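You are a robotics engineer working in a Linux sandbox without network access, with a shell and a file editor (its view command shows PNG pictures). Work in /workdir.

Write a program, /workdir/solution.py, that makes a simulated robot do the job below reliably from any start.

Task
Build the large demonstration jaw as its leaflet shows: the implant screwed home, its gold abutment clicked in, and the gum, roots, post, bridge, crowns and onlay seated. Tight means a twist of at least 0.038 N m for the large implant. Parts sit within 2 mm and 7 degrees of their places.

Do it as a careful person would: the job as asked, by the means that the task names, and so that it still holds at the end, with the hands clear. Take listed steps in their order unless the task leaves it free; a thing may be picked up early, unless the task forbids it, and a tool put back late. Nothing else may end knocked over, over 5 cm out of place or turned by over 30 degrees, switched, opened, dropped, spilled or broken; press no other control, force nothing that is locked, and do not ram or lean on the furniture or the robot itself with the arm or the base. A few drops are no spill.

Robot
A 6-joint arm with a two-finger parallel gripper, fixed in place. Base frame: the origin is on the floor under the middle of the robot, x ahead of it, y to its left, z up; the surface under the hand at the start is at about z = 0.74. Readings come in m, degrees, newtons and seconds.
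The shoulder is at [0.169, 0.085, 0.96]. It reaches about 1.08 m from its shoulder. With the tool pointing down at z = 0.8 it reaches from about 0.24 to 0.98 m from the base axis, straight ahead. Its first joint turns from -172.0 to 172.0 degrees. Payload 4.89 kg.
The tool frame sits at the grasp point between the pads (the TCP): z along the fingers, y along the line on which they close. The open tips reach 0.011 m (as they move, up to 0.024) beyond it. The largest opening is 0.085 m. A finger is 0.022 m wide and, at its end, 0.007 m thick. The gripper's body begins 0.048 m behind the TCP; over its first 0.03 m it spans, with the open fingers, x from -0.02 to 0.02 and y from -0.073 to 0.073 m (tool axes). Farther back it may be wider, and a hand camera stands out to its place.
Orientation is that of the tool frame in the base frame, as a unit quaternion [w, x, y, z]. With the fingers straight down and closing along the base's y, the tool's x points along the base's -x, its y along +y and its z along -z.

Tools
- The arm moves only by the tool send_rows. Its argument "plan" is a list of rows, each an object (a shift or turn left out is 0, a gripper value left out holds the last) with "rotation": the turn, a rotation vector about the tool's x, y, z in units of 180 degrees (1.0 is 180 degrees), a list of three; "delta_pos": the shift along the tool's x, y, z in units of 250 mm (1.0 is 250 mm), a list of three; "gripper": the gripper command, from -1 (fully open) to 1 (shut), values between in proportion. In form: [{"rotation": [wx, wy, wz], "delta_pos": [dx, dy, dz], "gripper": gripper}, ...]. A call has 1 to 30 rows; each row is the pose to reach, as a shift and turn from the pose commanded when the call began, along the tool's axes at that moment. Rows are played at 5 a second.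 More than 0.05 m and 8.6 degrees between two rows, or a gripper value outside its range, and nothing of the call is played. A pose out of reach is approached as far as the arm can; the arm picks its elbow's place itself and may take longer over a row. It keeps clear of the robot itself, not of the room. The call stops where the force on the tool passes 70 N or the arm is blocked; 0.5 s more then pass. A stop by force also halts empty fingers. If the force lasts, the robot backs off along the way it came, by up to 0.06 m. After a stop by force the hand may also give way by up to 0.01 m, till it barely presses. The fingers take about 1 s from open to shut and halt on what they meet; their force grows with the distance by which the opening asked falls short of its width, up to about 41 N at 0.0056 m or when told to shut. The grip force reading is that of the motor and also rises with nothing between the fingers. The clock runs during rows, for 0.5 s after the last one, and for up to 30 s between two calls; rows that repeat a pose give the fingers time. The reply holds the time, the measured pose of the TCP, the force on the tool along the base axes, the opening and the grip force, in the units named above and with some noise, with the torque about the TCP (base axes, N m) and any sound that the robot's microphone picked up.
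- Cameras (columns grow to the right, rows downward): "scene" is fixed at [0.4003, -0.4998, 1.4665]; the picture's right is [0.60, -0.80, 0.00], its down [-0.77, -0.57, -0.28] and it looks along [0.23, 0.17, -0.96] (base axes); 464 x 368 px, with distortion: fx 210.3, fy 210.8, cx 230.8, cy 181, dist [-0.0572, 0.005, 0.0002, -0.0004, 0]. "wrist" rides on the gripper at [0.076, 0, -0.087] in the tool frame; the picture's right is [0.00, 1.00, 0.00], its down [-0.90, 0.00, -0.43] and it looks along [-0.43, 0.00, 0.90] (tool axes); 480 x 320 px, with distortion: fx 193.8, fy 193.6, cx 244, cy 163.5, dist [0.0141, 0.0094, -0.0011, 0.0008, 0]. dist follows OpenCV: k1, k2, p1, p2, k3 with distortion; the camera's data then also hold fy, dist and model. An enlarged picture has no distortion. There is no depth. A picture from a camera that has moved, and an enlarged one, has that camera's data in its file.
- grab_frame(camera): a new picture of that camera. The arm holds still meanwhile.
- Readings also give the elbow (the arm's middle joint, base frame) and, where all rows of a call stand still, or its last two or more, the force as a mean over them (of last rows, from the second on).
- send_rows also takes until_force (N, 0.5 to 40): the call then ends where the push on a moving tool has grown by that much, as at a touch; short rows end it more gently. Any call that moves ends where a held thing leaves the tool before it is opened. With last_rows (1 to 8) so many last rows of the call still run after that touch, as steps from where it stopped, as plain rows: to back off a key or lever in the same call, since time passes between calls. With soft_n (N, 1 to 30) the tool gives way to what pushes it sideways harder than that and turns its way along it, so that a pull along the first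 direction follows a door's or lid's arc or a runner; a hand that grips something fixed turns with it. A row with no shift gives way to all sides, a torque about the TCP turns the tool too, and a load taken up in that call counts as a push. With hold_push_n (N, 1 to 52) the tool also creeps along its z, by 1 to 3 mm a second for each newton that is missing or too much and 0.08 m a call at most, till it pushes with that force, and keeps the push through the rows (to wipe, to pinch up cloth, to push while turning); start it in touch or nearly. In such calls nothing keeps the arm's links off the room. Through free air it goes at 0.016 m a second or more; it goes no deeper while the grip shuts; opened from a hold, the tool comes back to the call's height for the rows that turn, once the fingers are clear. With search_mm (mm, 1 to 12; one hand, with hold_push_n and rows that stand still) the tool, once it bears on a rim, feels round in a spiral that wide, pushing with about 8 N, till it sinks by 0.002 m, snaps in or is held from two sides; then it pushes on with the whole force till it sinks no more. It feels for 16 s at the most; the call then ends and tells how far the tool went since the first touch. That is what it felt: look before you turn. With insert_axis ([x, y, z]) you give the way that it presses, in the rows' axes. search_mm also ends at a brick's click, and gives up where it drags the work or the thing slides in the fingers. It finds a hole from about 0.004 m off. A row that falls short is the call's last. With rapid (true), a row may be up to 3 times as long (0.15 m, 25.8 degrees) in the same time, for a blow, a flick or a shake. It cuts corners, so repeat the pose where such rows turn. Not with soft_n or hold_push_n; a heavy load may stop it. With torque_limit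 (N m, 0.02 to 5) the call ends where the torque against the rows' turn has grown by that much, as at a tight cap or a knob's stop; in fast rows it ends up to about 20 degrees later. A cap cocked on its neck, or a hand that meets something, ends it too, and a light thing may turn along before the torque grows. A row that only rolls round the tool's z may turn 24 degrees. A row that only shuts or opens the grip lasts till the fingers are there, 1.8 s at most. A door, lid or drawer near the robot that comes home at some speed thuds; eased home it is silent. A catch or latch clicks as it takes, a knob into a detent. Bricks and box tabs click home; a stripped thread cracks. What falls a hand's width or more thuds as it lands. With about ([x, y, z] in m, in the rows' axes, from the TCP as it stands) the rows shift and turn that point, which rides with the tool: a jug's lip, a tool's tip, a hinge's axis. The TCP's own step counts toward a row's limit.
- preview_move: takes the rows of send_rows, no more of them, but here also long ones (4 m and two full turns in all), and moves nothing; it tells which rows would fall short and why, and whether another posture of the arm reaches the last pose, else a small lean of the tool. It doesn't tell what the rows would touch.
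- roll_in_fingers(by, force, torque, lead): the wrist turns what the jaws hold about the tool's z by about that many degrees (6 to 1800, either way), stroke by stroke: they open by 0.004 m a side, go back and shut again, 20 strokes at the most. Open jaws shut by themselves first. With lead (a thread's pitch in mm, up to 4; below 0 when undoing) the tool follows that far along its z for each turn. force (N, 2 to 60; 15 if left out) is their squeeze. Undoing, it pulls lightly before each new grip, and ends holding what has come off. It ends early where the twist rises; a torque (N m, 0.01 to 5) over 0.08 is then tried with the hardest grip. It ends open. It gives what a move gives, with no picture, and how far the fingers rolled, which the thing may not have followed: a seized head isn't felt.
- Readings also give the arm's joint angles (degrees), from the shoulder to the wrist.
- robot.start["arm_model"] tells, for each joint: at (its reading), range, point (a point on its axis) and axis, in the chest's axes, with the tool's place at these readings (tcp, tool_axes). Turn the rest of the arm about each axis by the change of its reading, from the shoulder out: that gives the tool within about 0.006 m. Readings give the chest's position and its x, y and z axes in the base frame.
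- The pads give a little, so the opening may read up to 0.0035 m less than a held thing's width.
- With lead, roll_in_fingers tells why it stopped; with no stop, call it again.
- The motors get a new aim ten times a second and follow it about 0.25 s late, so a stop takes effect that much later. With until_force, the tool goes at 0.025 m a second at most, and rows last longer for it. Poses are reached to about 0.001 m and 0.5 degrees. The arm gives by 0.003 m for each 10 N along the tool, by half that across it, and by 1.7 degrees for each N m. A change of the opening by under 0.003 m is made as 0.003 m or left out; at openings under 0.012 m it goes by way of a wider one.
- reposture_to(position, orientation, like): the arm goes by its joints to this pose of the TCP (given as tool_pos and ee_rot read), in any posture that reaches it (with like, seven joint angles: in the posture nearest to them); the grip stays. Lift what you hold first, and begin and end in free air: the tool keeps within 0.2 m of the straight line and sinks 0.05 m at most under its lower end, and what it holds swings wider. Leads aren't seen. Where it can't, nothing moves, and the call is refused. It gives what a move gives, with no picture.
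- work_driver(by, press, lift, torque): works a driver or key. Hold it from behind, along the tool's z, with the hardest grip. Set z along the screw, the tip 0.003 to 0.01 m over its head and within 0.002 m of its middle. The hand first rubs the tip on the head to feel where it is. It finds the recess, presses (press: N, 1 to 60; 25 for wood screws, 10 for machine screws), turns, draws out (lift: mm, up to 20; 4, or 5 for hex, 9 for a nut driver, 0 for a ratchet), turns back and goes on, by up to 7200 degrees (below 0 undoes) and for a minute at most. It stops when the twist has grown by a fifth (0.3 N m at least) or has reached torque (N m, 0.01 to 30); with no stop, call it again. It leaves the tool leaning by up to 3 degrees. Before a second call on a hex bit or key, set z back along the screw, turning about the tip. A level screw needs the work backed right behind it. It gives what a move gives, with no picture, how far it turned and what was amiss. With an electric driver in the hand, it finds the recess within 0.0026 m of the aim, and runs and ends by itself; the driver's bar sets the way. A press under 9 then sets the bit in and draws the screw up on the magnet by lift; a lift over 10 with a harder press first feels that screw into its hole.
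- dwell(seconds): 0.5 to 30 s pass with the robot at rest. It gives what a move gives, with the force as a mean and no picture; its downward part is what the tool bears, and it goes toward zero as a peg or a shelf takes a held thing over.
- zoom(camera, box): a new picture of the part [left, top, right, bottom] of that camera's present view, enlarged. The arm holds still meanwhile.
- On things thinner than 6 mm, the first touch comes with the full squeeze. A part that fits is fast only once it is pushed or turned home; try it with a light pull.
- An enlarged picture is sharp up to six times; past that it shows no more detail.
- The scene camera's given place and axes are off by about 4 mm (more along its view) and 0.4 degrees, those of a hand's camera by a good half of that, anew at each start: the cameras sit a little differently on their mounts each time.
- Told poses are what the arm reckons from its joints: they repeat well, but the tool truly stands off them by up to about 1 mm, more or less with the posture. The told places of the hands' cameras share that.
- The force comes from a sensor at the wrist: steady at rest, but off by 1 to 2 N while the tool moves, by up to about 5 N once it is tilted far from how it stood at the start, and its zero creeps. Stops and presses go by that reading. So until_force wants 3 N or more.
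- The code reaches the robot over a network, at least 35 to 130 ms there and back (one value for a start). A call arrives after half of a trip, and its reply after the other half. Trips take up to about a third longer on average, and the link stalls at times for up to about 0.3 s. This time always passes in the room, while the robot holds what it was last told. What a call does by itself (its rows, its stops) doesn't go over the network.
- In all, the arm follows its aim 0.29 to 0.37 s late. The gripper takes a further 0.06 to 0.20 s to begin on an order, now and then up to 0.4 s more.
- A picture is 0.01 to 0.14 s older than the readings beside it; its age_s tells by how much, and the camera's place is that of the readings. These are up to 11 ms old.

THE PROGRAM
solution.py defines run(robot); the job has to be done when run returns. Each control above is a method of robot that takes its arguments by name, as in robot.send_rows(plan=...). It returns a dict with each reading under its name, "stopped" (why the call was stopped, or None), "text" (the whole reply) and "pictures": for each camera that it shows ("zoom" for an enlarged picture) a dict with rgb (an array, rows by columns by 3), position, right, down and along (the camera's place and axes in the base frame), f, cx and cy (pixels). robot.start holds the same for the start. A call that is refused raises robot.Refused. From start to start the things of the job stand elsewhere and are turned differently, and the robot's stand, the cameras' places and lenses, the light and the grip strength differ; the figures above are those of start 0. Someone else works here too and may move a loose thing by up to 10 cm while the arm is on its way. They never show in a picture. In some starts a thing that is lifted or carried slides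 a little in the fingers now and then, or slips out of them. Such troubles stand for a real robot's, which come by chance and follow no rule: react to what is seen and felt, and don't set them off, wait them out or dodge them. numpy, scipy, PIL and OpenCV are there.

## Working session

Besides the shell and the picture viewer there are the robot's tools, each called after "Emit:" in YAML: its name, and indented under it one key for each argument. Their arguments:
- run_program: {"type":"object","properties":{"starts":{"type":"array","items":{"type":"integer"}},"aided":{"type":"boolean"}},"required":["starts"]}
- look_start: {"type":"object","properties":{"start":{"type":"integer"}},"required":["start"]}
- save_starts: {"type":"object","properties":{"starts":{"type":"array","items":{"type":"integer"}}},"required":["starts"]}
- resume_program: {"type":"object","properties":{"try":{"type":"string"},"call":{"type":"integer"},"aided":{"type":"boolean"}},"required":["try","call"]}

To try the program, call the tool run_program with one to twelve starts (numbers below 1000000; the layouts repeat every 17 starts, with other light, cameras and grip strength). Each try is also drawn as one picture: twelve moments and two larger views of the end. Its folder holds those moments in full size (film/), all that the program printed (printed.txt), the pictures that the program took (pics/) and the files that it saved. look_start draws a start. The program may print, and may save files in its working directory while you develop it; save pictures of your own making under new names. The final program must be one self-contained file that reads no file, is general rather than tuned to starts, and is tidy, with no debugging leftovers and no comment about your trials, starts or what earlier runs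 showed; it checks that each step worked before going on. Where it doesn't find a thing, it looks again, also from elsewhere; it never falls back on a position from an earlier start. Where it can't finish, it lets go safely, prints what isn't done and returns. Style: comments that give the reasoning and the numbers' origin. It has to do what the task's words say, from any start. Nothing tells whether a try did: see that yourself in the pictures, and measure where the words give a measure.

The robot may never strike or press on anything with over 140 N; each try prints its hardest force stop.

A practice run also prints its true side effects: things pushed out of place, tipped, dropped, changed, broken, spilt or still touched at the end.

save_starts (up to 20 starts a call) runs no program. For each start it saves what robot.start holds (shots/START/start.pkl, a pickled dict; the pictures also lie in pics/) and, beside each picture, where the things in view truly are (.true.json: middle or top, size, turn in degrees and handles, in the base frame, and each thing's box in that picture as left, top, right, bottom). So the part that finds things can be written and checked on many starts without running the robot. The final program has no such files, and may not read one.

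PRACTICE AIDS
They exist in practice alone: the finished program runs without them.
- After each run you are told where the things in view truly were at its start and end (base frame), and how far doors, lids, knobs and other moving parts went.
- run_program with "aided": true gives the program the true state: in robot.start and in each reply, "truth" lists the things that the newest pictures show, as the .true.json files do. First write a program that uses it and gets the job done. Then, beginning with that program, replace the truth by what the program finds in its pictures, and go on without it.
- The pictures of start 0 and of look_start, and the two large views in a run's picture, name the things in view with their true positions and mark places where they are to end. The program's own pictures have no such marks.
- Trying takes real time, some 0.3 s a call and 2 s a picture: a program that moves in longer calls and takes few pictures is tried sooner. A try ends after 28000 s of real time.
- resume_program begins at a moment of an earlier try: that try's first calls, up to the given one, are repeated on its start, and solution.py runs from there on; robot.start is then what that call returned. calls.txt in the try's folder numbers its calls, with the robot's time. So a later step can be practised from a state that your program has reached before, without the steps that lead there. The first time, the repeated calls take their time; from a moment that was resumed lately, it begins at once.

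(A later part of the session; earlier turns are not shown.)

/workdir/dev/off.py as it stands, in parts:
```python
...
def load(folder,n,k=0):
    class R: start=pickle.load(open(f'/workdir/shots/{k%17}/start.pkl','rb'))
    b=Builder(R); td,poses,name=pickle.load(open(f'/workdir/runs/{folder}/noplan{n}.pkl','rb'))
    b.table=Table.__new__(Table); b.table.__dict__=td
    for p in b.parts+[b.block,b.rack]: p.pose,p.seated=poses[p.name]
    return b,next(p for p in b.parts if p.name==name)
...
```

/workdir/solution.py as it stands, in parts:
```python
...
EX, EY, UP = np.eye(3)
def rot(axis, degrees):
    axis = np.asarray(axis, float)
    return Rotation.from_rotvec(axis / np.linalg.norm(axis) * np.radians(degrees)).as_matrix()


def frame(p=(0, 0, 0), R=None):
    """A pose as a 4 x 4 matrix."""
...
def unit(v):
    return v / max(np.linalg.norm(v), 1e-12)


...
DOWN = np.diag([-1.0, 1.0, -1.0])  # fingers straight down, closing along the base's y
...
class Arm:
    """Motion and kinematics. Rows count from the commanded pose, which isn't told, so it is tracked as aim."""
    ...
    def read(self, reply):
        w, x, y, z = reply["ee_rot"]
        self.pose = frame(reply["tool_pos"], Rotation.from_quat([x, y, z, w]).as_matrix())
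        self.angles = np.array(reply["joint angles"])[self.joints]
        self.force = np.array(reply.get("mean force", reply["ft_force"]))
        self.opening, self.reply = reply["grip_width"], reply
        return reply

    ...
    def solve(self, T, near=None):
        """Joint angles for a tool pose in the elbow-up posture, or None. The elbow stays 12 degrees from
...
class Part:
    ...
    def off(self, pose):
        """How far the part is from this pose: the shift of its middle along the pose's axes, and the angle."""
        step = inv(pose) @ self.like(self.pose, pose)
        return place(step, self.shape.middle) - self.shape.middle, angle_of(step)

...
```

Emit:
run_program:
  starts: [109,110,111,112,113,114,115,116,117,118]

```text
start 109: the program ran to its end; ended at 930 s after 552 calls; force stops 0; side effects: none; picture: runs/048_start109/film.png
truly, at the start (base frame, m): demonstration jaw block middle [0.576, -0.44, 0.769], turned -88.0 degrees; gum strip middle [0.691, -0.418, 0.745], turned -89.0 degrees; hollow canine root middle [0.771, -0.42, 0.763], turned 167.0 degrees; premolar root middle [0.417, -0.486, 0.769], turned 53.0 degrees; molar root middle [0.415, -0.204, 0.769], turned -129.0 degrees; drilled molar middle [0.492, -0.186, 0.769], turned -152.0 degrees; core post middle [0.487, -0.363, 0.776], turned -91.0 degrees; molar onlay middle [0.481, -0.644, 0.779], turned -91.0 degrees; large bridge middle [0.587, -0.226, 0.753], turned 132.0 degrees; large pointed crown middle [0.757, -0.596, 0.756], turned 67.0 degrees; large implant crown middle [0.415, -0.667, 0.753], turned -161.0 degrees; large implant middle [0.695, -0.555, 0.747], turned 71.0 degrees; implant abutment middle [0.483, -0.551, 0.779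], turned -91.0 degrees; root rack middle [0.485, -0.48, 0.758], turned -91.0 degrees
truly, at the end (base frame, m): demonstration jaw block middle [0.606, -0.49, 0.769], turned -88.0 degrees; gum strip middle [0.606, -0.491, 0.797], turned -88.0 degrees; hollow canine root middle [0.603, -0.421, 0.784], turned 92.0 degrees; drilled molar middle [0.607, -0.559, 0.79], turned -90.0 degrees; molar onlay middle [0.607, -0.559, 0.823], turned -90.0 degrees; large bridge middle [0.606, -0.5, 0.82], turned -88.0 degrees; large pointed crown middle [0.603, -0.42, 0.822], turned -88.0 degrees; large implant crown middle [0.604, -0.444, 0.821], turned -89.0 degrees; large implant middle [0.604, -0.444, 0.786], turned 95.0 degrees; root rack middle [0.485, -0.48, 0.758], turned -91.0 degrees; address label middle [0.672, -0.145, 0.815], turned -90.0 degrees; label feeder middle [0.706, -0.145, 0.777], turned -90.0 degrees; blue mailer right inner wall middle [0.53, -0.087, 0.741], turned to 0.0 degrees (shut 90.0, open 0.0); demonstration jaw leaflet middle [0.932, -0.471, 0.873], turned -87.0 degrees; blue mailer right wall top middle [0.53, -0.055, 0.741], turned to 0.0 degrees (shut 90.0, open 0.0); blue mailer right outer wall middle [0.53, -0.023, 0.741], turned to -0.0 degrees (shut 90.0, open 0.0)
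truly, parts that move: blue mailer right front ear turns from 90 (shut) to 0 (open) degrees: -0 at the start, -0 to -0 on the way, -0 at the end; blue mailer right outer wall turns from 90 (shut) to 0 (open) degrees: -0 at the start, -0 to -0 on the way, -0 at the end; blue mailer front wall turns from 90 (shut) to 0 (open) degrees: 0 at the start, 0 to 0 on the way, 0 at the end; blue mailer right inner wall turns from 90 (shut) to 0 (open) degrees: 0 at the start, 0 to 0 on the way, 0 at the end; blue mailer right wall top turns from 90 (shut) to 0 (open) degrees: 0 at the start, 0 to 0 on the way, 0 at the end; blue mailer right back ear turns from 90 (shut) to 0 (open) degrees: 0 at the start, 0 to 0 on the way, 0 at the end; blue mailer right lid wing turns from 90 (shut) to 0 (open) degrees: 0 at the start, 0 to 0 on the way, 0 at the end
implant: the block has moved
The jaw is built.

start 110: the program ran to its end; ended at 1275 s after 653 calls; force stops 0; side effects: none; picture: runs/048_start110/film.png
truly, at the start (base frame, m): demonstration jaw block middle [0.692, -0.504, 0.769], turned -88.0 degrees; gum strip middle [0.785, -0.475, 0.745], turned -90.0 degrees; hollow canine root middle [0.615, -0.425, 0.763], turned -117.0 degrees; premolar root middle [0.501, -0.359, 0.769], turned 138.0 degrees; molar root middle [0.767, -0.341, 0.769], turned 177.0 degrees; drilled molar middle [0.678, -0.341, 0.769], turned -163.0 degrees; core post middle [0.57, -0.358, 0.776], turned -90.0 degrees; molar onlay middle [0.569, -0.64, 0.779], turned -90.0 degrees; large bridge middle [0.546, -0.192, 0.753], turned -162.0 degrees; large pointed crown middle [0.508, -0.519, 0.756], turned -79.0 degrees; large implant crown middle [0.773, -0.644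, 0.753], turned 95.0 degrees; large implant middle [0.849, -0.459, 0.747], turned 136.0 degrees; implant abutment middle [0.57, -0.546, 0.779], turned -90.0 degrees; address label middle [0.772, -0.145, 0.815], turned -90.0 degrees; blue mailer right inner wall middle [0.63, -0.087, 0.741], turned to 0.0 degrees (shut 90.0, open 0.0); blue mailer right wall top middle [0.63, -0.055, 0.741], turned to 0.0 degrees (shut 90.0, open 0.0)
truly, at the end (base frame, m): demonstration jaw block middle [0.704, -0.602, 0.769], turned -87.0 degrees; gum strip middle [0.704, -0.602, 0.797], turned -87.0 degrees; hollow canine root middle [0.7, -0.533, 0.784], turned 93.0 degrees; premolar root middle [0.703, -0.58, 0.79], turned -87.0 degrees; molar root middle [0.767, -0.341, 0.769], turned 177.0 degrees; drilled molar middle [0.678, -0.341, 0.769], turned -163.0 degrees; core post middle [0.57, -0.358, 0.776], turned -90.0 degrees; molar onlay middle [0.569, -0.64, 0.779], turned -90.0 degrees; large bridge middle [0.546, -0.192, 0.753], turned -162.0 degrees; large pointed crown middle [0.508, -0.519, 0.756], turned -79.0 degrees; large implant crown middle [0.773, -0.644, 0.753], turned 95.0 degrees; large implant middle [0.701, -0.556, 0.786], turned 97.0 degrees; implant abutment middle [0.57, -0.546, 0.779], turned -90.0 degrees; address label middle [0.772, -0.145, 0.815], turned -90.0 degrees; label feeder middle [0.806, -0.145, 0.777], turned -90.0 degrees; root rack middle [0.57, -0.475, 0.758], turned -90.0 degrees
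truly, parts that move: blue mailer right inner wall turns from 90 (shut) to 0 (open) degrees: 0 at the start, 0 to 0 on the way, 0 at the end; blue mailer right wall top turns from 90 (shut) to 0 (open) degrees: 0 at the start, 0 to 0 on the way, 0 at the end; blue mailer right front ear turns from 90 (shut) to 0 (open) degrees: -0 at the start, -0 to -0 on the way, -0 at the end; blue mailer right back ear turns from 90 (shut) to 0 (open) degrees: 0 at the start, 0 to 0 on the way, 0 at the end; blue mailer right lid wing turns from 90 (shut) to 0 (open) degrees: 0 at the start, 0 to 0 on the way, 0 at the end; blue mailer front wall turns from 90 (shut) to 0 (open) degrees: 0 at the start, 0 to 0 on the way, 0 at the end; blue mailer left front ear turns from 90 (shut) to 0 (open) degrees: -0 at the start, -0 to -0 on the way, -0 at the end; blue mailer back wall turns from 90 (shut) to 0 (open) degrees: -0 at the start, -0 to -0 on the way, -0 at the end
implant: the block has moved
molar root: there is no way to take hold of it
molar root: there is no way to take hold of it
molar root: there is no way to take hold of it
molar root: there is no way to take hold of it
molar root: there is no way to take hold of it
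molar root: there is no way to take hold of it
molar root: there is no way to take hold of it
molar root: there is no way to take hold of it
molar root: there is no way to take hold of it
Stopped: the molar root could not be seated. Not done: molar root, drilled molar, post, abutment, bridge, pointed crown, implant crown, onlay

start 111: the program ran to its end; ended at 1197 s after 524 calls; force stops 0; side effects: none; picture: runs/048_start111/film.png
truly, at the start (base frame, m): demonstration jaw block middle [0.673, -0.387, 0.769], turned -84.0 degrees; gum strip middle [0.793, -0.359, 0.745], turned -89.0 degrees; hollow canine root middle [0.688, -0.068, 0.763], turned 10.0 degrees; premolar root middle [0.749, -0.569, 0.769], turned -50.0 degrees; molar root middle [0.511, -0.337, 0.769], turned 167.0 degrees; drilled molar middle [0.517, -0.137, 0.769], turned 143.0 degrees; core post middle [0.57, -0.258, 0.776], turned -90.0 degrees; molar onlay middle [0.57, -0.539, 0.779], turned -90.0 degrees; large bridge middle [0.663, -0.216, 0.753], turned -159.0 degrees; large pointed crown middle [0.847, -0.507, 0.756], turned -15.0 degrees; large implant crown middle [0.801, -0.539, 0.753], turned 162.0 degrees; large implant middle [0.761, -0.162, 0.747], turned 141.0 degrees; implant abutment middle [0.57, -0.446, 0.779], turned -90.0 degrees; blue mailer right front ear middle [0.543, 0.084, 0.741], turned to -0.0 degrees (shut 90.0, open 0.0); blue mailer front wall middle [0.542, 0.19, 0.741], turned to 0.0 degrees (shut 90.0, open 0.0); blue mailer right outer wall middle [0.63, 0.077, 0.741], turned to -0.0 degrees (shut 90.0, open 0.0)
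truly, at the end (base frame, m): demonstration jaw block middle [0.673, -0.387, 0.769], turned -84.0 degrees; gum strip middle [0.673, -0.387, 0.797], turned -84.0 degrees; hollow canine root middle [0.666, -0.317, 0.784], turned -84.0 degrees; drilled molar middle [0.679, -0.455, 0.79], turned -85.0 degrees; molar onlay middle [0.679, -0.455, 0.823], turned -86.0 degrees; large bridge middle [0.674, -0.397, 0.82], turned -83.0 degrees; large pointed crown middle [0.666, -0.317, 0.822], turned -83.0 degrees; large implant crown middle [0.668, -0.341, 0.821], turned -84.0 degrees; large implant middle [0.668, -0.341, 0.786], turned 99.0 degrees; root rack middle [0.57, -0.375, 0.758], turned -90.0 degrees; address label middle [0.772, -0.045, 0.815], turned -90.0 degrees; label feeder middle [0.806, -0.045, 0.777], turned -90.0 degrees; blue mailer right inner wall middle [0.63, 0.013, 0.741], turned to 0.0 degrees (shut 90.0, open 0.0); demonstration jaw leaflet middle [0.99, -0.352, 0.873], turned -94.0 degrees; blue mailer right wall top middle [0.63, 0.045, 0.741], turned to 0.0 degrees (shut 90.0, open 0.0)
truly, parts that move: blue mailer right front ear turns from 90 (shut) to 0 (open) degrees: -0 at the start, -0 to -0 on the way, -0 at the end; blue mailer front wall turns from 90 (shut) to 0 (open) degrees: 0 at the start, 0 to 0 on the way, 0 at the end; blue mailer right outer wall turns from 90 (shut) to 0 (open) degrees: -0 at the start, -0 to -0 on the way, -0 at the end; blue mailer right wall top turns from 90 (shut) to 0 (open) degrees: 0 at the start, 0 to 0 on the way, 0 at the end; blue mailer right inner wall turns from 90 (shut) to 0 (open) degrees: 0 at the start, 0 to 0 on the way, 0 at the end; blue mailer right lid wing turns from 90 (shut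) to 0 (open) degrees: 0 at the start, 0 to 0 on the way, 0 at the end; blue mailer lid turns from 90 (shut) to 0 (open) degrees: -0 at the start, -0 to -0 on the way, -0 at the end
premolar root: the premolar root is not where it was thought to be
The jaw is built.

start 112: the program ran to its end; ended at 1089 s after 606 calls; force stops 0; side effects: none; picture: runs/048_start112/film.png
truly, at the start (base frame, m): demonstration jaw block middle [0.609, -0.464, 0.769], turned -88.0 degrees; gum strip middle [0.714, -0.502, 0.745], turned -84.0 degrees; hollow canine root middle [0.609, -0.319, 0.763], turned -25.0 degrees; premolar root middle [0.636, -0.627, 0.769], turned -73.0 degrees; molar root middle [0.8, -0.445, 0.769], turned -11.0 degrees; drilled molar middle [0.442, -0.357, 0.769], turned 60.0 degrees; core post middle [0.51, -0.385, 0.776], turned -89.0 degrees; molar onlay middle [0.514, -0.666, 0.779], turned -89.0 degrees; large bridge middle [0.574, -0.215, 0.753], turned 44.0 degrees; large pointed crown middle [0.58, -0.64, 0.756], turned 135.0 degrees; large implant crown middle [0.713, -0.659, 0.753], turned -9.0 degrees; large implant middle [0.446, -0.6, 0.747], turned 131.0 degrees; implant abutment middle [0.513, -0.573, 0.779], turned -89.0 degrees
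truly, at the end (base frame, m): demonstration jaw block middle [0.609, -0.463, 0.769], turned -88.0 degrees; gum strip middle [0.609, -0.464, 0.797], turned -88.0 degrees; hollow canine root middle [0.606, -0.394, 0.784], turned -88.0 degrees; molar onlay middle [0.612, -0.532, 0.823], turned -89.0 degrees; large bridge middle [0.609, -0.473, 0.82], turned -87.0 degrees; large pointed crown middle [0.605, -0.393, 0.822], turned -87.0 degrees; large implant crown middle [0.607, -0.417, 0.821], turned -88.0 degrees; large implant middle [0.607, -0.417, 0.786], turned 95.0 degrees; root rack middle [0.512, -0.502, 0.758], turned -89.0 degrees; address label middle [0.722, -0.145, 0.815], turned -90.0 degrees; label feeder middle [0.756, -0.145, 0.777], turned -90.0 degrees; blue mailer right inner wall middle [0.58, -0.087, 0.741], turned to 0.0 degrees (shut 90.0, open 0.0); blue mailer right back ear middle [0.667, -0.016, 0.741], turned to 0.0 degrees (shut 90.0, open 0.0); demonstration jaw leaflet middle [0.977, -0.425, 0.873], turned -77.0 degrees
truly, parts that move: blue mailer right front ear turns from 90 (shut) to 0 (open) degrees: -0 at the start, -0 to -0 on the way, -0 at the end; blue mailer right outer wall turns from 90 (shut) to 0 (open) degrees: -0 at the start, -0 to -0 on the way, -0 at the end; blue mailer right wall top turns from 90 (shut) to 0 (open) degrees: 0 at the start, 0 to 0 on the way, 0 at the end; blue mailer right inner wall turns from 90 (shut) to 0 (open) degrees: 0 at the start, 0 to 0 on the way, 0 at the end; blue mailer right back ear turns from 90 (shut) to 0 (open) degrees: 0 at the start, 0 to 0 on the way, 0 at the end; blue mailer right lid wing turns from 90 (shut) to 0 (open) degrees: 0 at the start, 0 to 0 on the way,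 0 at the end; blue mailer front wall turns from 90 (shut) to 0 (open) degrees: 0 at the start, 0 to 0 on the way, 0 at the end; blue mailer lid turns from 90 (shut) to 0 (open) degrees: -0 at the start, -0 to -0 on the way, -0 at the end
implant crown: the arm was stopped on its way (stopped in row 7: the held thing left the tool; the commanded pose is now the measured one)
implant crown: the arm was stopped on its way (stopped in row 20: the held thing left the tool; the commanded pose is now the measured one)
The jaw is built.

start 113: the program ran to its end; ended at 1018 s after 574 calls; force stops 0; side effects: none; picture: runs/048_start113/film.png
truly, at the start (base frame, m): demonstration jaw block middle [0.597, -0.416, 0.769], turned -91.0 degrees; gum strip middle [0.697, -0.395, 0.745], turned -87.0 degrees; hollow canine root middle [0.734, -0.421, 0.751], turned 167.0 degrees; premolar root middle [0.413, -0.481, 0.769], turned -177.0 degrees; molar root middle [0.598, -0.192, 0.769], turned 91.0 degrees; drilled molar middle [0.594, -0.244, 0.769], turned 57.0 degrees; core post middle [0.51, -0.232, 0.776], turned -90.0 degrees; molar onlay middle [0.512, -0.514, 0.779], turned -90.0 degrees; large bridge middle [0.668, -0.209, 0.753], turned -84.0 degrees; large pointed crown middle [0.764, -0.437, 0.756], turned 134.0 degrees; large implant crown middle [0.425, -0.307, 0.753], turned 30.0 degrees; large implant middle [0.445, -0.538, 0.747], turned -161.0 degrees; implant abutment middle [0.511, -0.42, 0.779], turned -90.0 degrees
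truly, at the end (base frame, m): demonstration jaw block middle [0.597, -0.415, 0.769], turned -91.0 degrees; gum strip middle [0.596, -0.415, 0.797], turned -91.0 degrees; hollow canine root middle [0.598, -0.345, 0.784], turned -91.0 degrees; drilled molar middle [0.595, -0.483, 0.79], turned -91.0 degrees; molar onlay middle [0.595, -0.483, 0.823], turned -93.0 degrees; large bridge middle [0.596, -0.424, 0.82], turned -91.0 degrees; large pointed crown middle [0.598, -0.344, 0.822], turned -92.0 degrees; large implant crown middle [0.598, -0.369, 0.821], turned -92.0 degrees; large implant middle [0.598, -0.369, 0.786], turned 122.0 degrees; root rack middle [0.511, -0.35, 0.758], turned -90.0 degrees; address label middle [0.672, -0.045, 0.815], turned -90.0 degrees; label feeder middle [0.706, -0.045, 0.777], turned -90.0 degrees; demonstration jaw leaflet middle [0.914, -0.352, 0.873], turned -95.0 degrees; blue mailer right inner wall middle [0.53, 0.013, 0.741], turned to 0.0 degrees (shut 90.0, open 0.0); blue mailer right wall top middle [0.53, 0.045, 0.741], turned to 0.0 degrees (shut 90.0, open 0.0)
truly, parts that move: blue mailer right wall top turns from 90 (shut) to 0 (open) degrees: 0 at the start, 0 to 0 on the way, 0 at the end; blue mailer right inner wall turns from 90 (shut) to 0 (open) degrees: 0 at the start, 0 to 0 on the way, 0 at the end; blue mailer right back ear turns from 90 (shut) to 0 (open) degrees: 0 at the start, 0 to 0 on the way, 0 at the end; blue mailer right lid wing turns from 90 (shut) to 0 (open) degrees: 0 at the start, 0 to 0 on the way, 0 at the end; blue mailer right front ear turns from 90 (shut) to 0 (open) degrees: -0 at the start, -0 to -0 on the way, -0 at the end; blue mailer right outer wall turns from 90 (shut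) to 0 (open) degrees: -0 at the start, -0 to -0 on the way, -0 at the end
pointed crown: the pointed crown has moved
The jaw is built.

start 114: the program ran to its end; ended at 743 s after 439 calls; force stops 0; side effects: none; picture: runs/048_start114/film.png
truly, at the start (base frame, m): demonstration jaw block middle [0.518, -0.554, 0.769], turned -97.0 degrees; gum strip middle [0.633, -0.57, 0.745], turned -87.0 degrees; hollow canine root middle [0.469, -0.767, 0.763], turned -174.0 degrees; premolar root middle [0.372, -0.628, 0.769], turned -168.0 degrees; molar root middle [0.357, -0.71, 0.769], turned -2.0 degrees; drilled molar middle [0.42, -0.598, 0.774], turned -90.0 degrees; core post middle [0.42, -0.458, 0.776], turned -90.0 degrees; molar onlay middle [0.42, -0.739, 0.779], turned -90.0 degrees; large bridge middle [0.617, -0.382, 0.753], turned -33.0 degrees; large pointed crown middle [0.346, -0.479, 0.756], turned 99.0 degrees; large implant crown middle [0.356, -0.79, 0.753], turned 21.0 degrees; large implant middle [0.664, -0.753, 0.747], turned 35.0 degrees; implant abutment middle [0.42, -0.646, 0.779], turned -90.0 degrees; address label middle [0.622, -0.245, 0.815], turned -90.0 degrees; blue mailer right inner wall middle [0.48, -0.187, 0.741], turned to 0.0 degrees (shut 90.0, open 0.0); label feeder middle [0.656, -0.245, 0.777], turned -90.0 degrees
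truly, at the end (base frame, m): demonstration jaw block middle [0.518, -0.553, 0.769], turned -97.0 degrees; gum strip middle [0.518, -0.553, 0.797], turned -97.0 degrees; hollow canine root middle [0.526, -0.483, 0.784], turned -97.0 degrees; molar onlay middle [0.51, -0.621, 0.823], turned -99.0 degrees; large bridge middle [0.516, -0.562, 0.82], turned -97.0 degrees; large pointed crown middle [0.526, -0.483, 0.822], turned -97.0 degrees; large implant crown middle [0.524, -0.507, 0.821], turned -97.0 degrees; large implant middle [0.524, -0.507, 0.786], turned 86.0 degrees; root rack middle [0.42, -0.575, 0.758], turned -90.0 degrees; address label middle [0.622, -0.245, 0.815], turned -90.0 degrees; label feeder middle [0.656, -0.245, 0.777], turned -90.0 degrees; blue mailer right inner wall middle [0.48, -0.187, 0.741], turned to 0.0 degrees (shut 90.0, open 0.0); demonstration jaw leaflet middle [0.824, -0.553, 0.873], turned -92.0 degrees; blue mailer right wall top middle [0.48, -0.155, 0.741], turned to 0.0 degrees (shut 90.0, open 0.0); blue mailer right outer wall middle [0.48, -0.123, 0.741], turned to -0.0 degrees (shut 90.0, open 0.0); blue mailer right front ear middle [0.393, -0.116, 0.741], turned to -0.0 degrees (shut 90.0, open 0.0)
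truly, parts that move: blue mailer right inner wall turns from 90 (shut) to 0 (open) degrees: 0 at the start, 0 to 0 on the way, 0 at the end; blue mailer right outer wall turns from 90 (shut) to 0 (open) degrees: -0 at the start, -0 to -0 on the way, -0 at the end; blue mailer right wall top turns from 90 (shut) to 0 (open) degrees: 0 at the start, 0 to 0 on the way, 0 at the end; blue mailer right front ear turns from 90 (shut) to 0 (open) degrees: -0 at the start, -0 to -0 on the way, -0 at the end; blue mailer right lid wing turns from 90 (shut) to 0 (open) degrees: 0 at the start, 0 to 0 on the way, 0 at the end
The jaw is built.

start 115: the program ran to its end; ended at 866 s after 485 calls; force stops 0; side effects: none; picture: runs/048_start115/film.png
truly, at the start (base frame, m): demonstration jaw block middle [0.536, -0.466, 0.769], turned -96.0 degrees; gum strip middle [0.653, -0.483, 0.745], turned -92.0 degrees; hollow canine root middle [0.358, -0.399, 0.763], turned 112.0 degrees; premolar root middle [0.357, -0.556, 0.769], turned -8.0 degrees; molar root middle [0.477, -0.281, 0.769], turned -169.0 degrees; drilled molar middle [0.653, -0.319, 0.769], turned 46.0 degrees; core post middle [0.42, -0.358, 0.776], turned -90.0 degrees; molar onlay middle [0.42, -0.639, 0.779], turned -90.0 degrees; large bridge middle [0.476, -0.221, 0.753], turned 11.0 degrees; large pointed crown middle [0.356, -0.644, 0.756], turned 103.0 degrees; large implant crown middle [0.714, -0.42, 0.753], turned 176.0 degrees; large implant middle [0.63, -0.262, 0.747], turned 22.0 degrees; implant abutment middle [0.42, -0.546, 0.779], turned -90.0 degrees
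truly, at the end (base frame, m): demonstration jaw block middle [0.535, -0.465, 0.769], turned -95.0 degrees; gum strip middle [0.535, -0.466, 0.797], turned -95.0 degrees; hollow canine root middle [0.542, -0.396, 0.784], turned -95.0 degrees; molar onlay middle [0.529, -0.533, 0.823], turned -96.0 degrees; large bridge middle [0.534, -0.475, 0.82], turned -95.0 degrees; large pointed crown middle [0.542, -0.395, 0.822], turned -95.0 degrees; large implant crown middle [0.54, -0.42, 0.821], turned -96.0 degrees; root rack middle [0.42, -0.475, 0.758], turned -90.0 degrees; address label middle [0.622, -0.145, 0.815], turned -90.0 degrees; label feeder middle [0.656, -0.145, 0.777], turned -90.0 degrees; blue mailer right inner wall middle [0.48, -0.087, 0.741], turned to 0.0 degrees (shut 90.0, open 0.0); demonstration jaw leaflet middle [0.864, -0.378, 0.873], turned -85.0 degrees; blue mailer right wall top middle [0.48, -0.055, 0.741], turned to 0.0 degrees (shut 90.0, open 0.0); blue mailer right outer wall middle [0.48, -0.023, 0.741], turned to -0.0 degrees (shut 90.0, open 0.0); blue mailer right front ear middle [0.393, -0.016, 0.741], turned to -0.0 degrees (shut 90.0, open 0.0)
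truly, parts that move: blue mailer right outer wall turns from 90 (shut) to 0 (open) degrees: -0 at the start, -0 to -0 on the way, -0 at the end; blue mailer right front ear turns from 90 (shut) to 0 (open) degrees: -0 at the start, -0 to -0 on the way, -0 at the end; blue mailer right wall top turns from 90 (shut) to 0 (open) degrees: 0 at the start, 0 to 0 on the way, 0 at the end; blue mailer right inner wall turns from 90 (shut) to 0 (open) degrees: 0 at the start, 0 to 0 on the way, 0 at the end; blue mailer right back ear turns from 90 (shut) to 0 (open) degrees: 0 at the start, 0 to 0 on the way, 0 at the end
The jaw is built.

start 116: the program ran to its end; ended at 793 s after 482 calls; force stops 0; side effects: none; picture: runs/048_start116/film.png
truly, at the start (base frame, m): demonstration jaw block middle [0.559, -0.38, 0.769], turned -93.0 degrees; gum strip middle [0.651, -0.386, 0.745], turned -86.0 degrees; hollow canine root middle [0.713, -0.499, 0.763], turned 32.0 degrees; premolar root middle [0.421, -0.332, 0.769], turned -66.0 degrees; molar root middle [0.404, -0.564, 0.769], turned 38.0 degrees; drilled molar middle [0.409, -0.412, 0.769], turned 179.0 degrees; molar onlay middle [0.47, -0.589, 0.779], turned -90.0 degrees; large bridge middle [0.666, -0.219, 0.753], turned 166.0 degrees; large pointed crown middle [0.785, -0.423, 0.756], turned 21.0 degrees; large implant crown middle [0.648, -0.542, 0.753], turned -21.0 degrees; large implant middle [0.758, -0.291, 0.747], turned 89.0 degrees; implant abutment middle [0.47, -0.496, 0.779], turned -90.0 degrees
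truly, at the end (base frame, m): demonstration jaw block middle [0.559, -0.38, 0.769], turned -93.0 degrees; gum strip middle [0.559, -0.38, 0.797], turned -93.0 degrees; hollow canine root middle [0.562, -0.31, 0.784], turned -93.0 degrees; molar onlay middle [0.556, -0.449, 0.823], turned -94.0 degrees; large bridge middle [0.559, -0.39, 0.82], turned -93.0 degrees; large pointed crown middle [0.562, -0.31, 0.822], turned -93.0 degrees; large implant crown middle [0.562, -0.334, 0.821], turned -93.0 degrees; large implant middle [0.562, -0.334, 0.786], turned 92.0 degrees; root rack middle [0.47, -0.425, 0.758], turned -90.0 degrees; address label middle [0.672, -0.095, 0.815], turned -90.0 degrees; label feeder middle [0.706, -0.095, 0.777], turned -90.0 degrees; blue mailer right inner wall middle [0.53, -0.037, 0.741], turned to 0.0 degrees (shut 90.0, open 0.0); blue mailer right wall top middle [0.53, -0.005, 0.741], turned to 0.0 degrees (shut 90.0, open 0.0); blue mailer right outer wall middle [0.53, 0.027, 0.741], turned to -0.0 degrees (shut 90.0, open 0.0); blue mailer right front ear middle [0.443, 0.034, 0.741], turned to -0.0 degrees (shut 90.0, open 0.0); blue mailer right back ear middle [0.617, 0.034, 0.741], turned to 0.0 degrees (shut 90.0, open 0.0)
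truly, parts that move: blue mailer right front ear turns from 90 (shut) to 0 (open) degrees: -0 at the start, -0 to -0 on the way, -0 at the end; blue mailer front wall turns from 90 (shut) to 0 (open) degrees: 0 at the start, 0 to 0 on the way, 0 at the end; blue mailer right outer wall turns from 90 (shut) to 0 (open) degrees: -0 at the start, -0 to -0 on the way, -0 at the end; blue mailer right inner wall turns from 90 (shut) to 0 (open) degrees: 0 at the start, 0 to 0 on the way, 0 at the end; blue mailer right wall top turns from 90 (shut) to 0 (open) degrees: 0 at the start, 0 to 0 on the way, 0 at the end; blue mailer right back ear turns from 90 (shut) to 0 (open) degrees: 0 at the start, 0 to 0 on the way, 0 at the end; blue mailer back wall turns from 90 (shut) to 0 (open) degrees: -0 at the start, -0 to -0 on the way, -0 at the end; blue mailer right lid wing turns from 90 (shut) to 0 (open) degrees: 0 at the start, 0 to 0 on the way, 0 at the end
The jaw is built.

start 117: the program ran to its end; ended at 743 s after 444 calls; force stops 0; side effects: none; picture: runs/048_start117/film.png
truly, at the start (base frame, m): demonstration jaw block middle [0.581, -0.514, 0.769], turned -91.0 degrees; gum strip middle [0.694, -0.594, 0.745], turned -102.0 degrees; hollow canine root middle [0.75, -0.427, 0.763], turned -164.0 degrees; premolar root middle [0.512, -0.555, 0.769], turned -161.0 degrees; molar root middle [0.413, -0.529, 0.769], turned -67.0 degrees; drilled molar middle [0.395, -0.637, 0.769], turned 62.0 degrees; molar onlay middle [0.47, -0.689, 0.779], turned -90.0 degrees; large bridge middle [0.457, -0.261, 0.753], turned -36.0 degrees; large pointed crown middle [0.54, -0.71, 0.756], turned 106.0 degrees; large implant crown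 middle [0.453, -0.744, 0.753], turned -70.0 degrees; large implant middle [0.731, -0.575, 0.753], turned -7.0 degrees; implant abutment middle [0.47, -0.596, 0.779], turned -90.0 degrees
truly, at the end (base frame, m): demonstration jaw block middle [0.581, -0.513, 0.769], turned -91.0 degrees; gum strip middle [0.58, -0.513, 0.797], turned -91.0 degrees; hollow canine root middle [0.581, -0.444, 0.784], turned -91.0 degrees; molar onlay middle [0.58, -0.582, 0.823], turned -93.0 degrees; large bridge middle [0.58, -0.523, 0.82], turned -90.0 degrees; large pointed crown middle [0.582, -0.444, 0.822], turned -91.0 degrees; large implant crown middle [0.582, -0.467, 0.821], turned -91.0 degrees; large implant middle [0.581, -0.467, 0.786], turned 86.0 degrees; root rack middle [0.47, -0.525, 0.758], turned -90.0 degrees; address label middle [0.672, -0.195, 0.815], turned -90.0 degrees; label feeder middle [0.706, -0.195, 0.777], turned -90.0 degrees; demonstration jaw leaflet middle [0.918, -0.441, 0.873], turned -88.0 degrees
truly, parts that move: blue mailer right front ear turns from 90 (shut) to 0 (open) degrees: -0 at the start, -0 to -0 on the way, -0 at the end; blue mailer right outer wall turns from 90 (shut) to 0 (open) degrees: -0 at the start, -0 to -0 on the way, -0 at the end; blue mailer right wall top turns from 90 (shut) to 0 (open) degrees: 0 at the start, 0 to 0 on the way, 0 at the end; blue mailer right inner wall turns from 90 (shut) to 0 (open) degrees: 0 at the start, 0 to 0 on the way, 0 at the end; blue mailer right back ear turns from 90 (shut) to 0 (open) degrees: 0 at the start, 0 to 0 on the way, 0 at the end; blue mailer right lid wing turns from 90 (shut) to 0 (open) degrees: 0 at the start, 0 to 0 on the way, 0 at the end
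The jaw is built.

start 118: the program ran to its end; ended at 885 s after 505 calls; force stops 0; side effects: none; picture: runs/048_start118/film.png
truly, at the start (base frame, m): demonstration jaw block middle [0.685, -0.475, 0.769], turned -90.0 degrees; gum strip middle [0.798, -0.466, 0.745], turned -82.0 degrees; hollow canine root middle [0.624, -0.616, 0.763], turned 124.0 degrees; premolar root middle [0.507, -0.654, 0.769], turned 55.0 degrees; molar root middle [0.678, -0.285, 0.769], turned 4.0 degrees; drilled molar middle [0.711, -0.635, 0.769], turned -120.0 degrees; core post middle [0.57, -0.358, 0.776], turned -90.0 degrees; molar onlay middle [0.57, -0.639, 0.779], turned -90.0 degrees; large bridge middle [0.761, -0.294, 0.753], turned 84.0 degrees; large pointed crown middle [0.779, -0.615, 0.756], turned 47.0 degrees; large implant crown middle [0.506, -0.603, 0.753], turned 68.0 degrees; large implant middle [0.617, -0.359, 0.747], turned 89.0 degrees; implant abutment middle [0.57, -0.546, 0.779], turned -90.0 degrees; root rack middle [0.57, -0.475, 0.758], turned -90.0 degrees; blue mailer right front ear middle [0.543, -0.016, 0.741], turned to -0.0 degrees (shut 90.0, open 0.0); blue mailer right inner wall middle [0.63, -0.087, 0.741], turned to 0.0 degrees (shut 90.0, open 0.0)
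truly, at the end (base frame, m): demonstration jaw block middle [0.685, -0.475, 0.769], turned -90.0 degrees; gum strip middle [0.684, -0.475, 0.797], turned -90.0 degrees; hollow canine root middle [0.685, -0.405, 0.784], turned -90.0 degrees; molar onlay middle [0.684, -0.543, 0.823], turned -91.0 degrees; large bridge middle [0.684, -0.484, 0.82], turned -89.0 degrees; large pointed crown middle [0.685, -0.404, 0.822], turned -90.0 degrees; large implant crown middle [0.685, -0.429, 0.821], turned -90.0 degrees; large implant middle [0.684, -0.429, 0.786], turned 82.0 degrees; root rack middle [0.57, -0.475, 0.758], turned -90.0 degrees; address label middle [0.772, -0.145, 0.815], turned -90.0 degrees; label feeder middle [0.806, -0.145, 0.777], turned -90.0 degrees; demonstration jaw leaflet middle [1.017, -0.459, 0.873], turned -102.0 degrees
truly, parts that move: blue mailer right front ear turns from 90 (shut) to 0 (open) degrees: -0 at the start, -0 to -0 on the way, -0 at the end; blue mailer right inner wall turns from 90 (shut) to 0 (open) degrees: 0 at the start, 0 to 0 on the way, 0 at the end; blue mailer right outer wall turns from 90 (shut) to 0 (open) degrees: -0 at the start, -0 to -0 on the way, -0 at the end; blue mailer right wall top turns from 90 (shut) to 0 (open) degrees: 0 at the start, 0 to 0 on the way, 0 at the end; blue mailer right back ear turns from 90 (shut) to 0 (open) degrees: 0 at the start, 0 to 0 on the way, 0 at the end; blue mailer right lid wing turns from 90 (shut) to 0 (open) degrees: 0 at the start, 0 to 0 on the way, 0 at the end
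The jaw is built.
```

```bash
cd /workdir/dev; cp ../solution.py good_048.py.txt; export OMP_NUM_THREADS=1 OPENBLAS_NUM_THREADS=1; cat > t_reach.py <<'E'
exec(open('/workdir/dev/off.py').read())
import json,glob
class R: start=pickle.load(open('/workdir/shots/106/start.pkl','rb'))
a=Arm(R); print(a.pivots.round(3))
d=unit(np.array([.706,-.637,0]))
for z in (.77,.80,.83,.86,.89,.92,.95):
    print(z,[max([r for r in np.arange(.85,1.1,.002) if a.solve(frame(d*r+UP*z,rot(EX,-lean)@rot(UP,-90)@DOWN)) is not None],default=0).round(3) for lean in (0,12,24)])
P=[]
for f in glob.glob('/workdir/shots/*/pics/000_scene.true.json'):
    for t in json.load(open(f))['things']:
        if 'jaw block' in t['name']: P.append(t['centre'][:2]+[t['yaw']])
P=np.array(P); r=np.hypot(*P[:,:2].T); print(len(P),np.percentile(r,[0,25,50,75,90,100]),P.min(0),P.max(0))
E
python t_reach.py; grep -h "MOVED demonstration jaw block" ../runs/*/printed.txt | cut -c1-100 | sort -u | head -20
```

```text
[[ 0.06 -0.    0.96]
 [ 0.12  0.12  0.96]
 [ 0.02  0.03  1.38]
 [ 0.36 -0.14  1.27]
 [ 0.41 -0.02  1.27]
 [ 0.5  -0.07  1.17]]
0.77 [np.float64(0.964), np.float64(0.998), np.float64(1.026)]
0.8 [np.float64(0.962), np.float64(0.996), np.float64(1.026)]
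0.83 [np.float64(0.958), np.float64(0.994), np.float64(1.024)]
0.86 [np.float64(0.952), np.float64(0.99), np.float64(1.022)]
0.89 [np.float64(0.948), np.float64(0.984), np.float64(1.018)]
0.92 [np.float64(0.94), np.float64(0.978), np.float64(1.012)]
0.95 [np.float64(0.932), np.float64(0.972), np.float64(1.006)]
98 [0.68 0.72 0.75 0.78 0.8  0.86] [  0.33  -0.6  -97.  ] [  0.69   0.68 -49.  ]
   ## MOVED demonstration jaw block [  1. -68.   0.] tilt 0 call 46
   ## MOVED demonstration jaw block [ -2. -63.   0.] tilt 0 call 46
   ## MOVED demonstration jaw block [ 11. -67.   0.] tilt 0 call 46
   ## MOVED demonstration jaw block [ 23. -67.   0.] tilt 0 call 395
   ## MOVED demonstration jaw block [ 60. -35.   0.] tilt 0 call 46
   ## MOVED demonstration jaw block [ 7. 30.  0.] tilt 0 call 74
   ## MOVED demonstration jaw block [-24.  79.   0.] tilt 0 call 95
   ## MOVED demonstration jaw block [18. 43.  0.] tilt 0 call 72
   ## MOVED demonstration jaw block [28. 86.  0.] tilt 0 call 138
```

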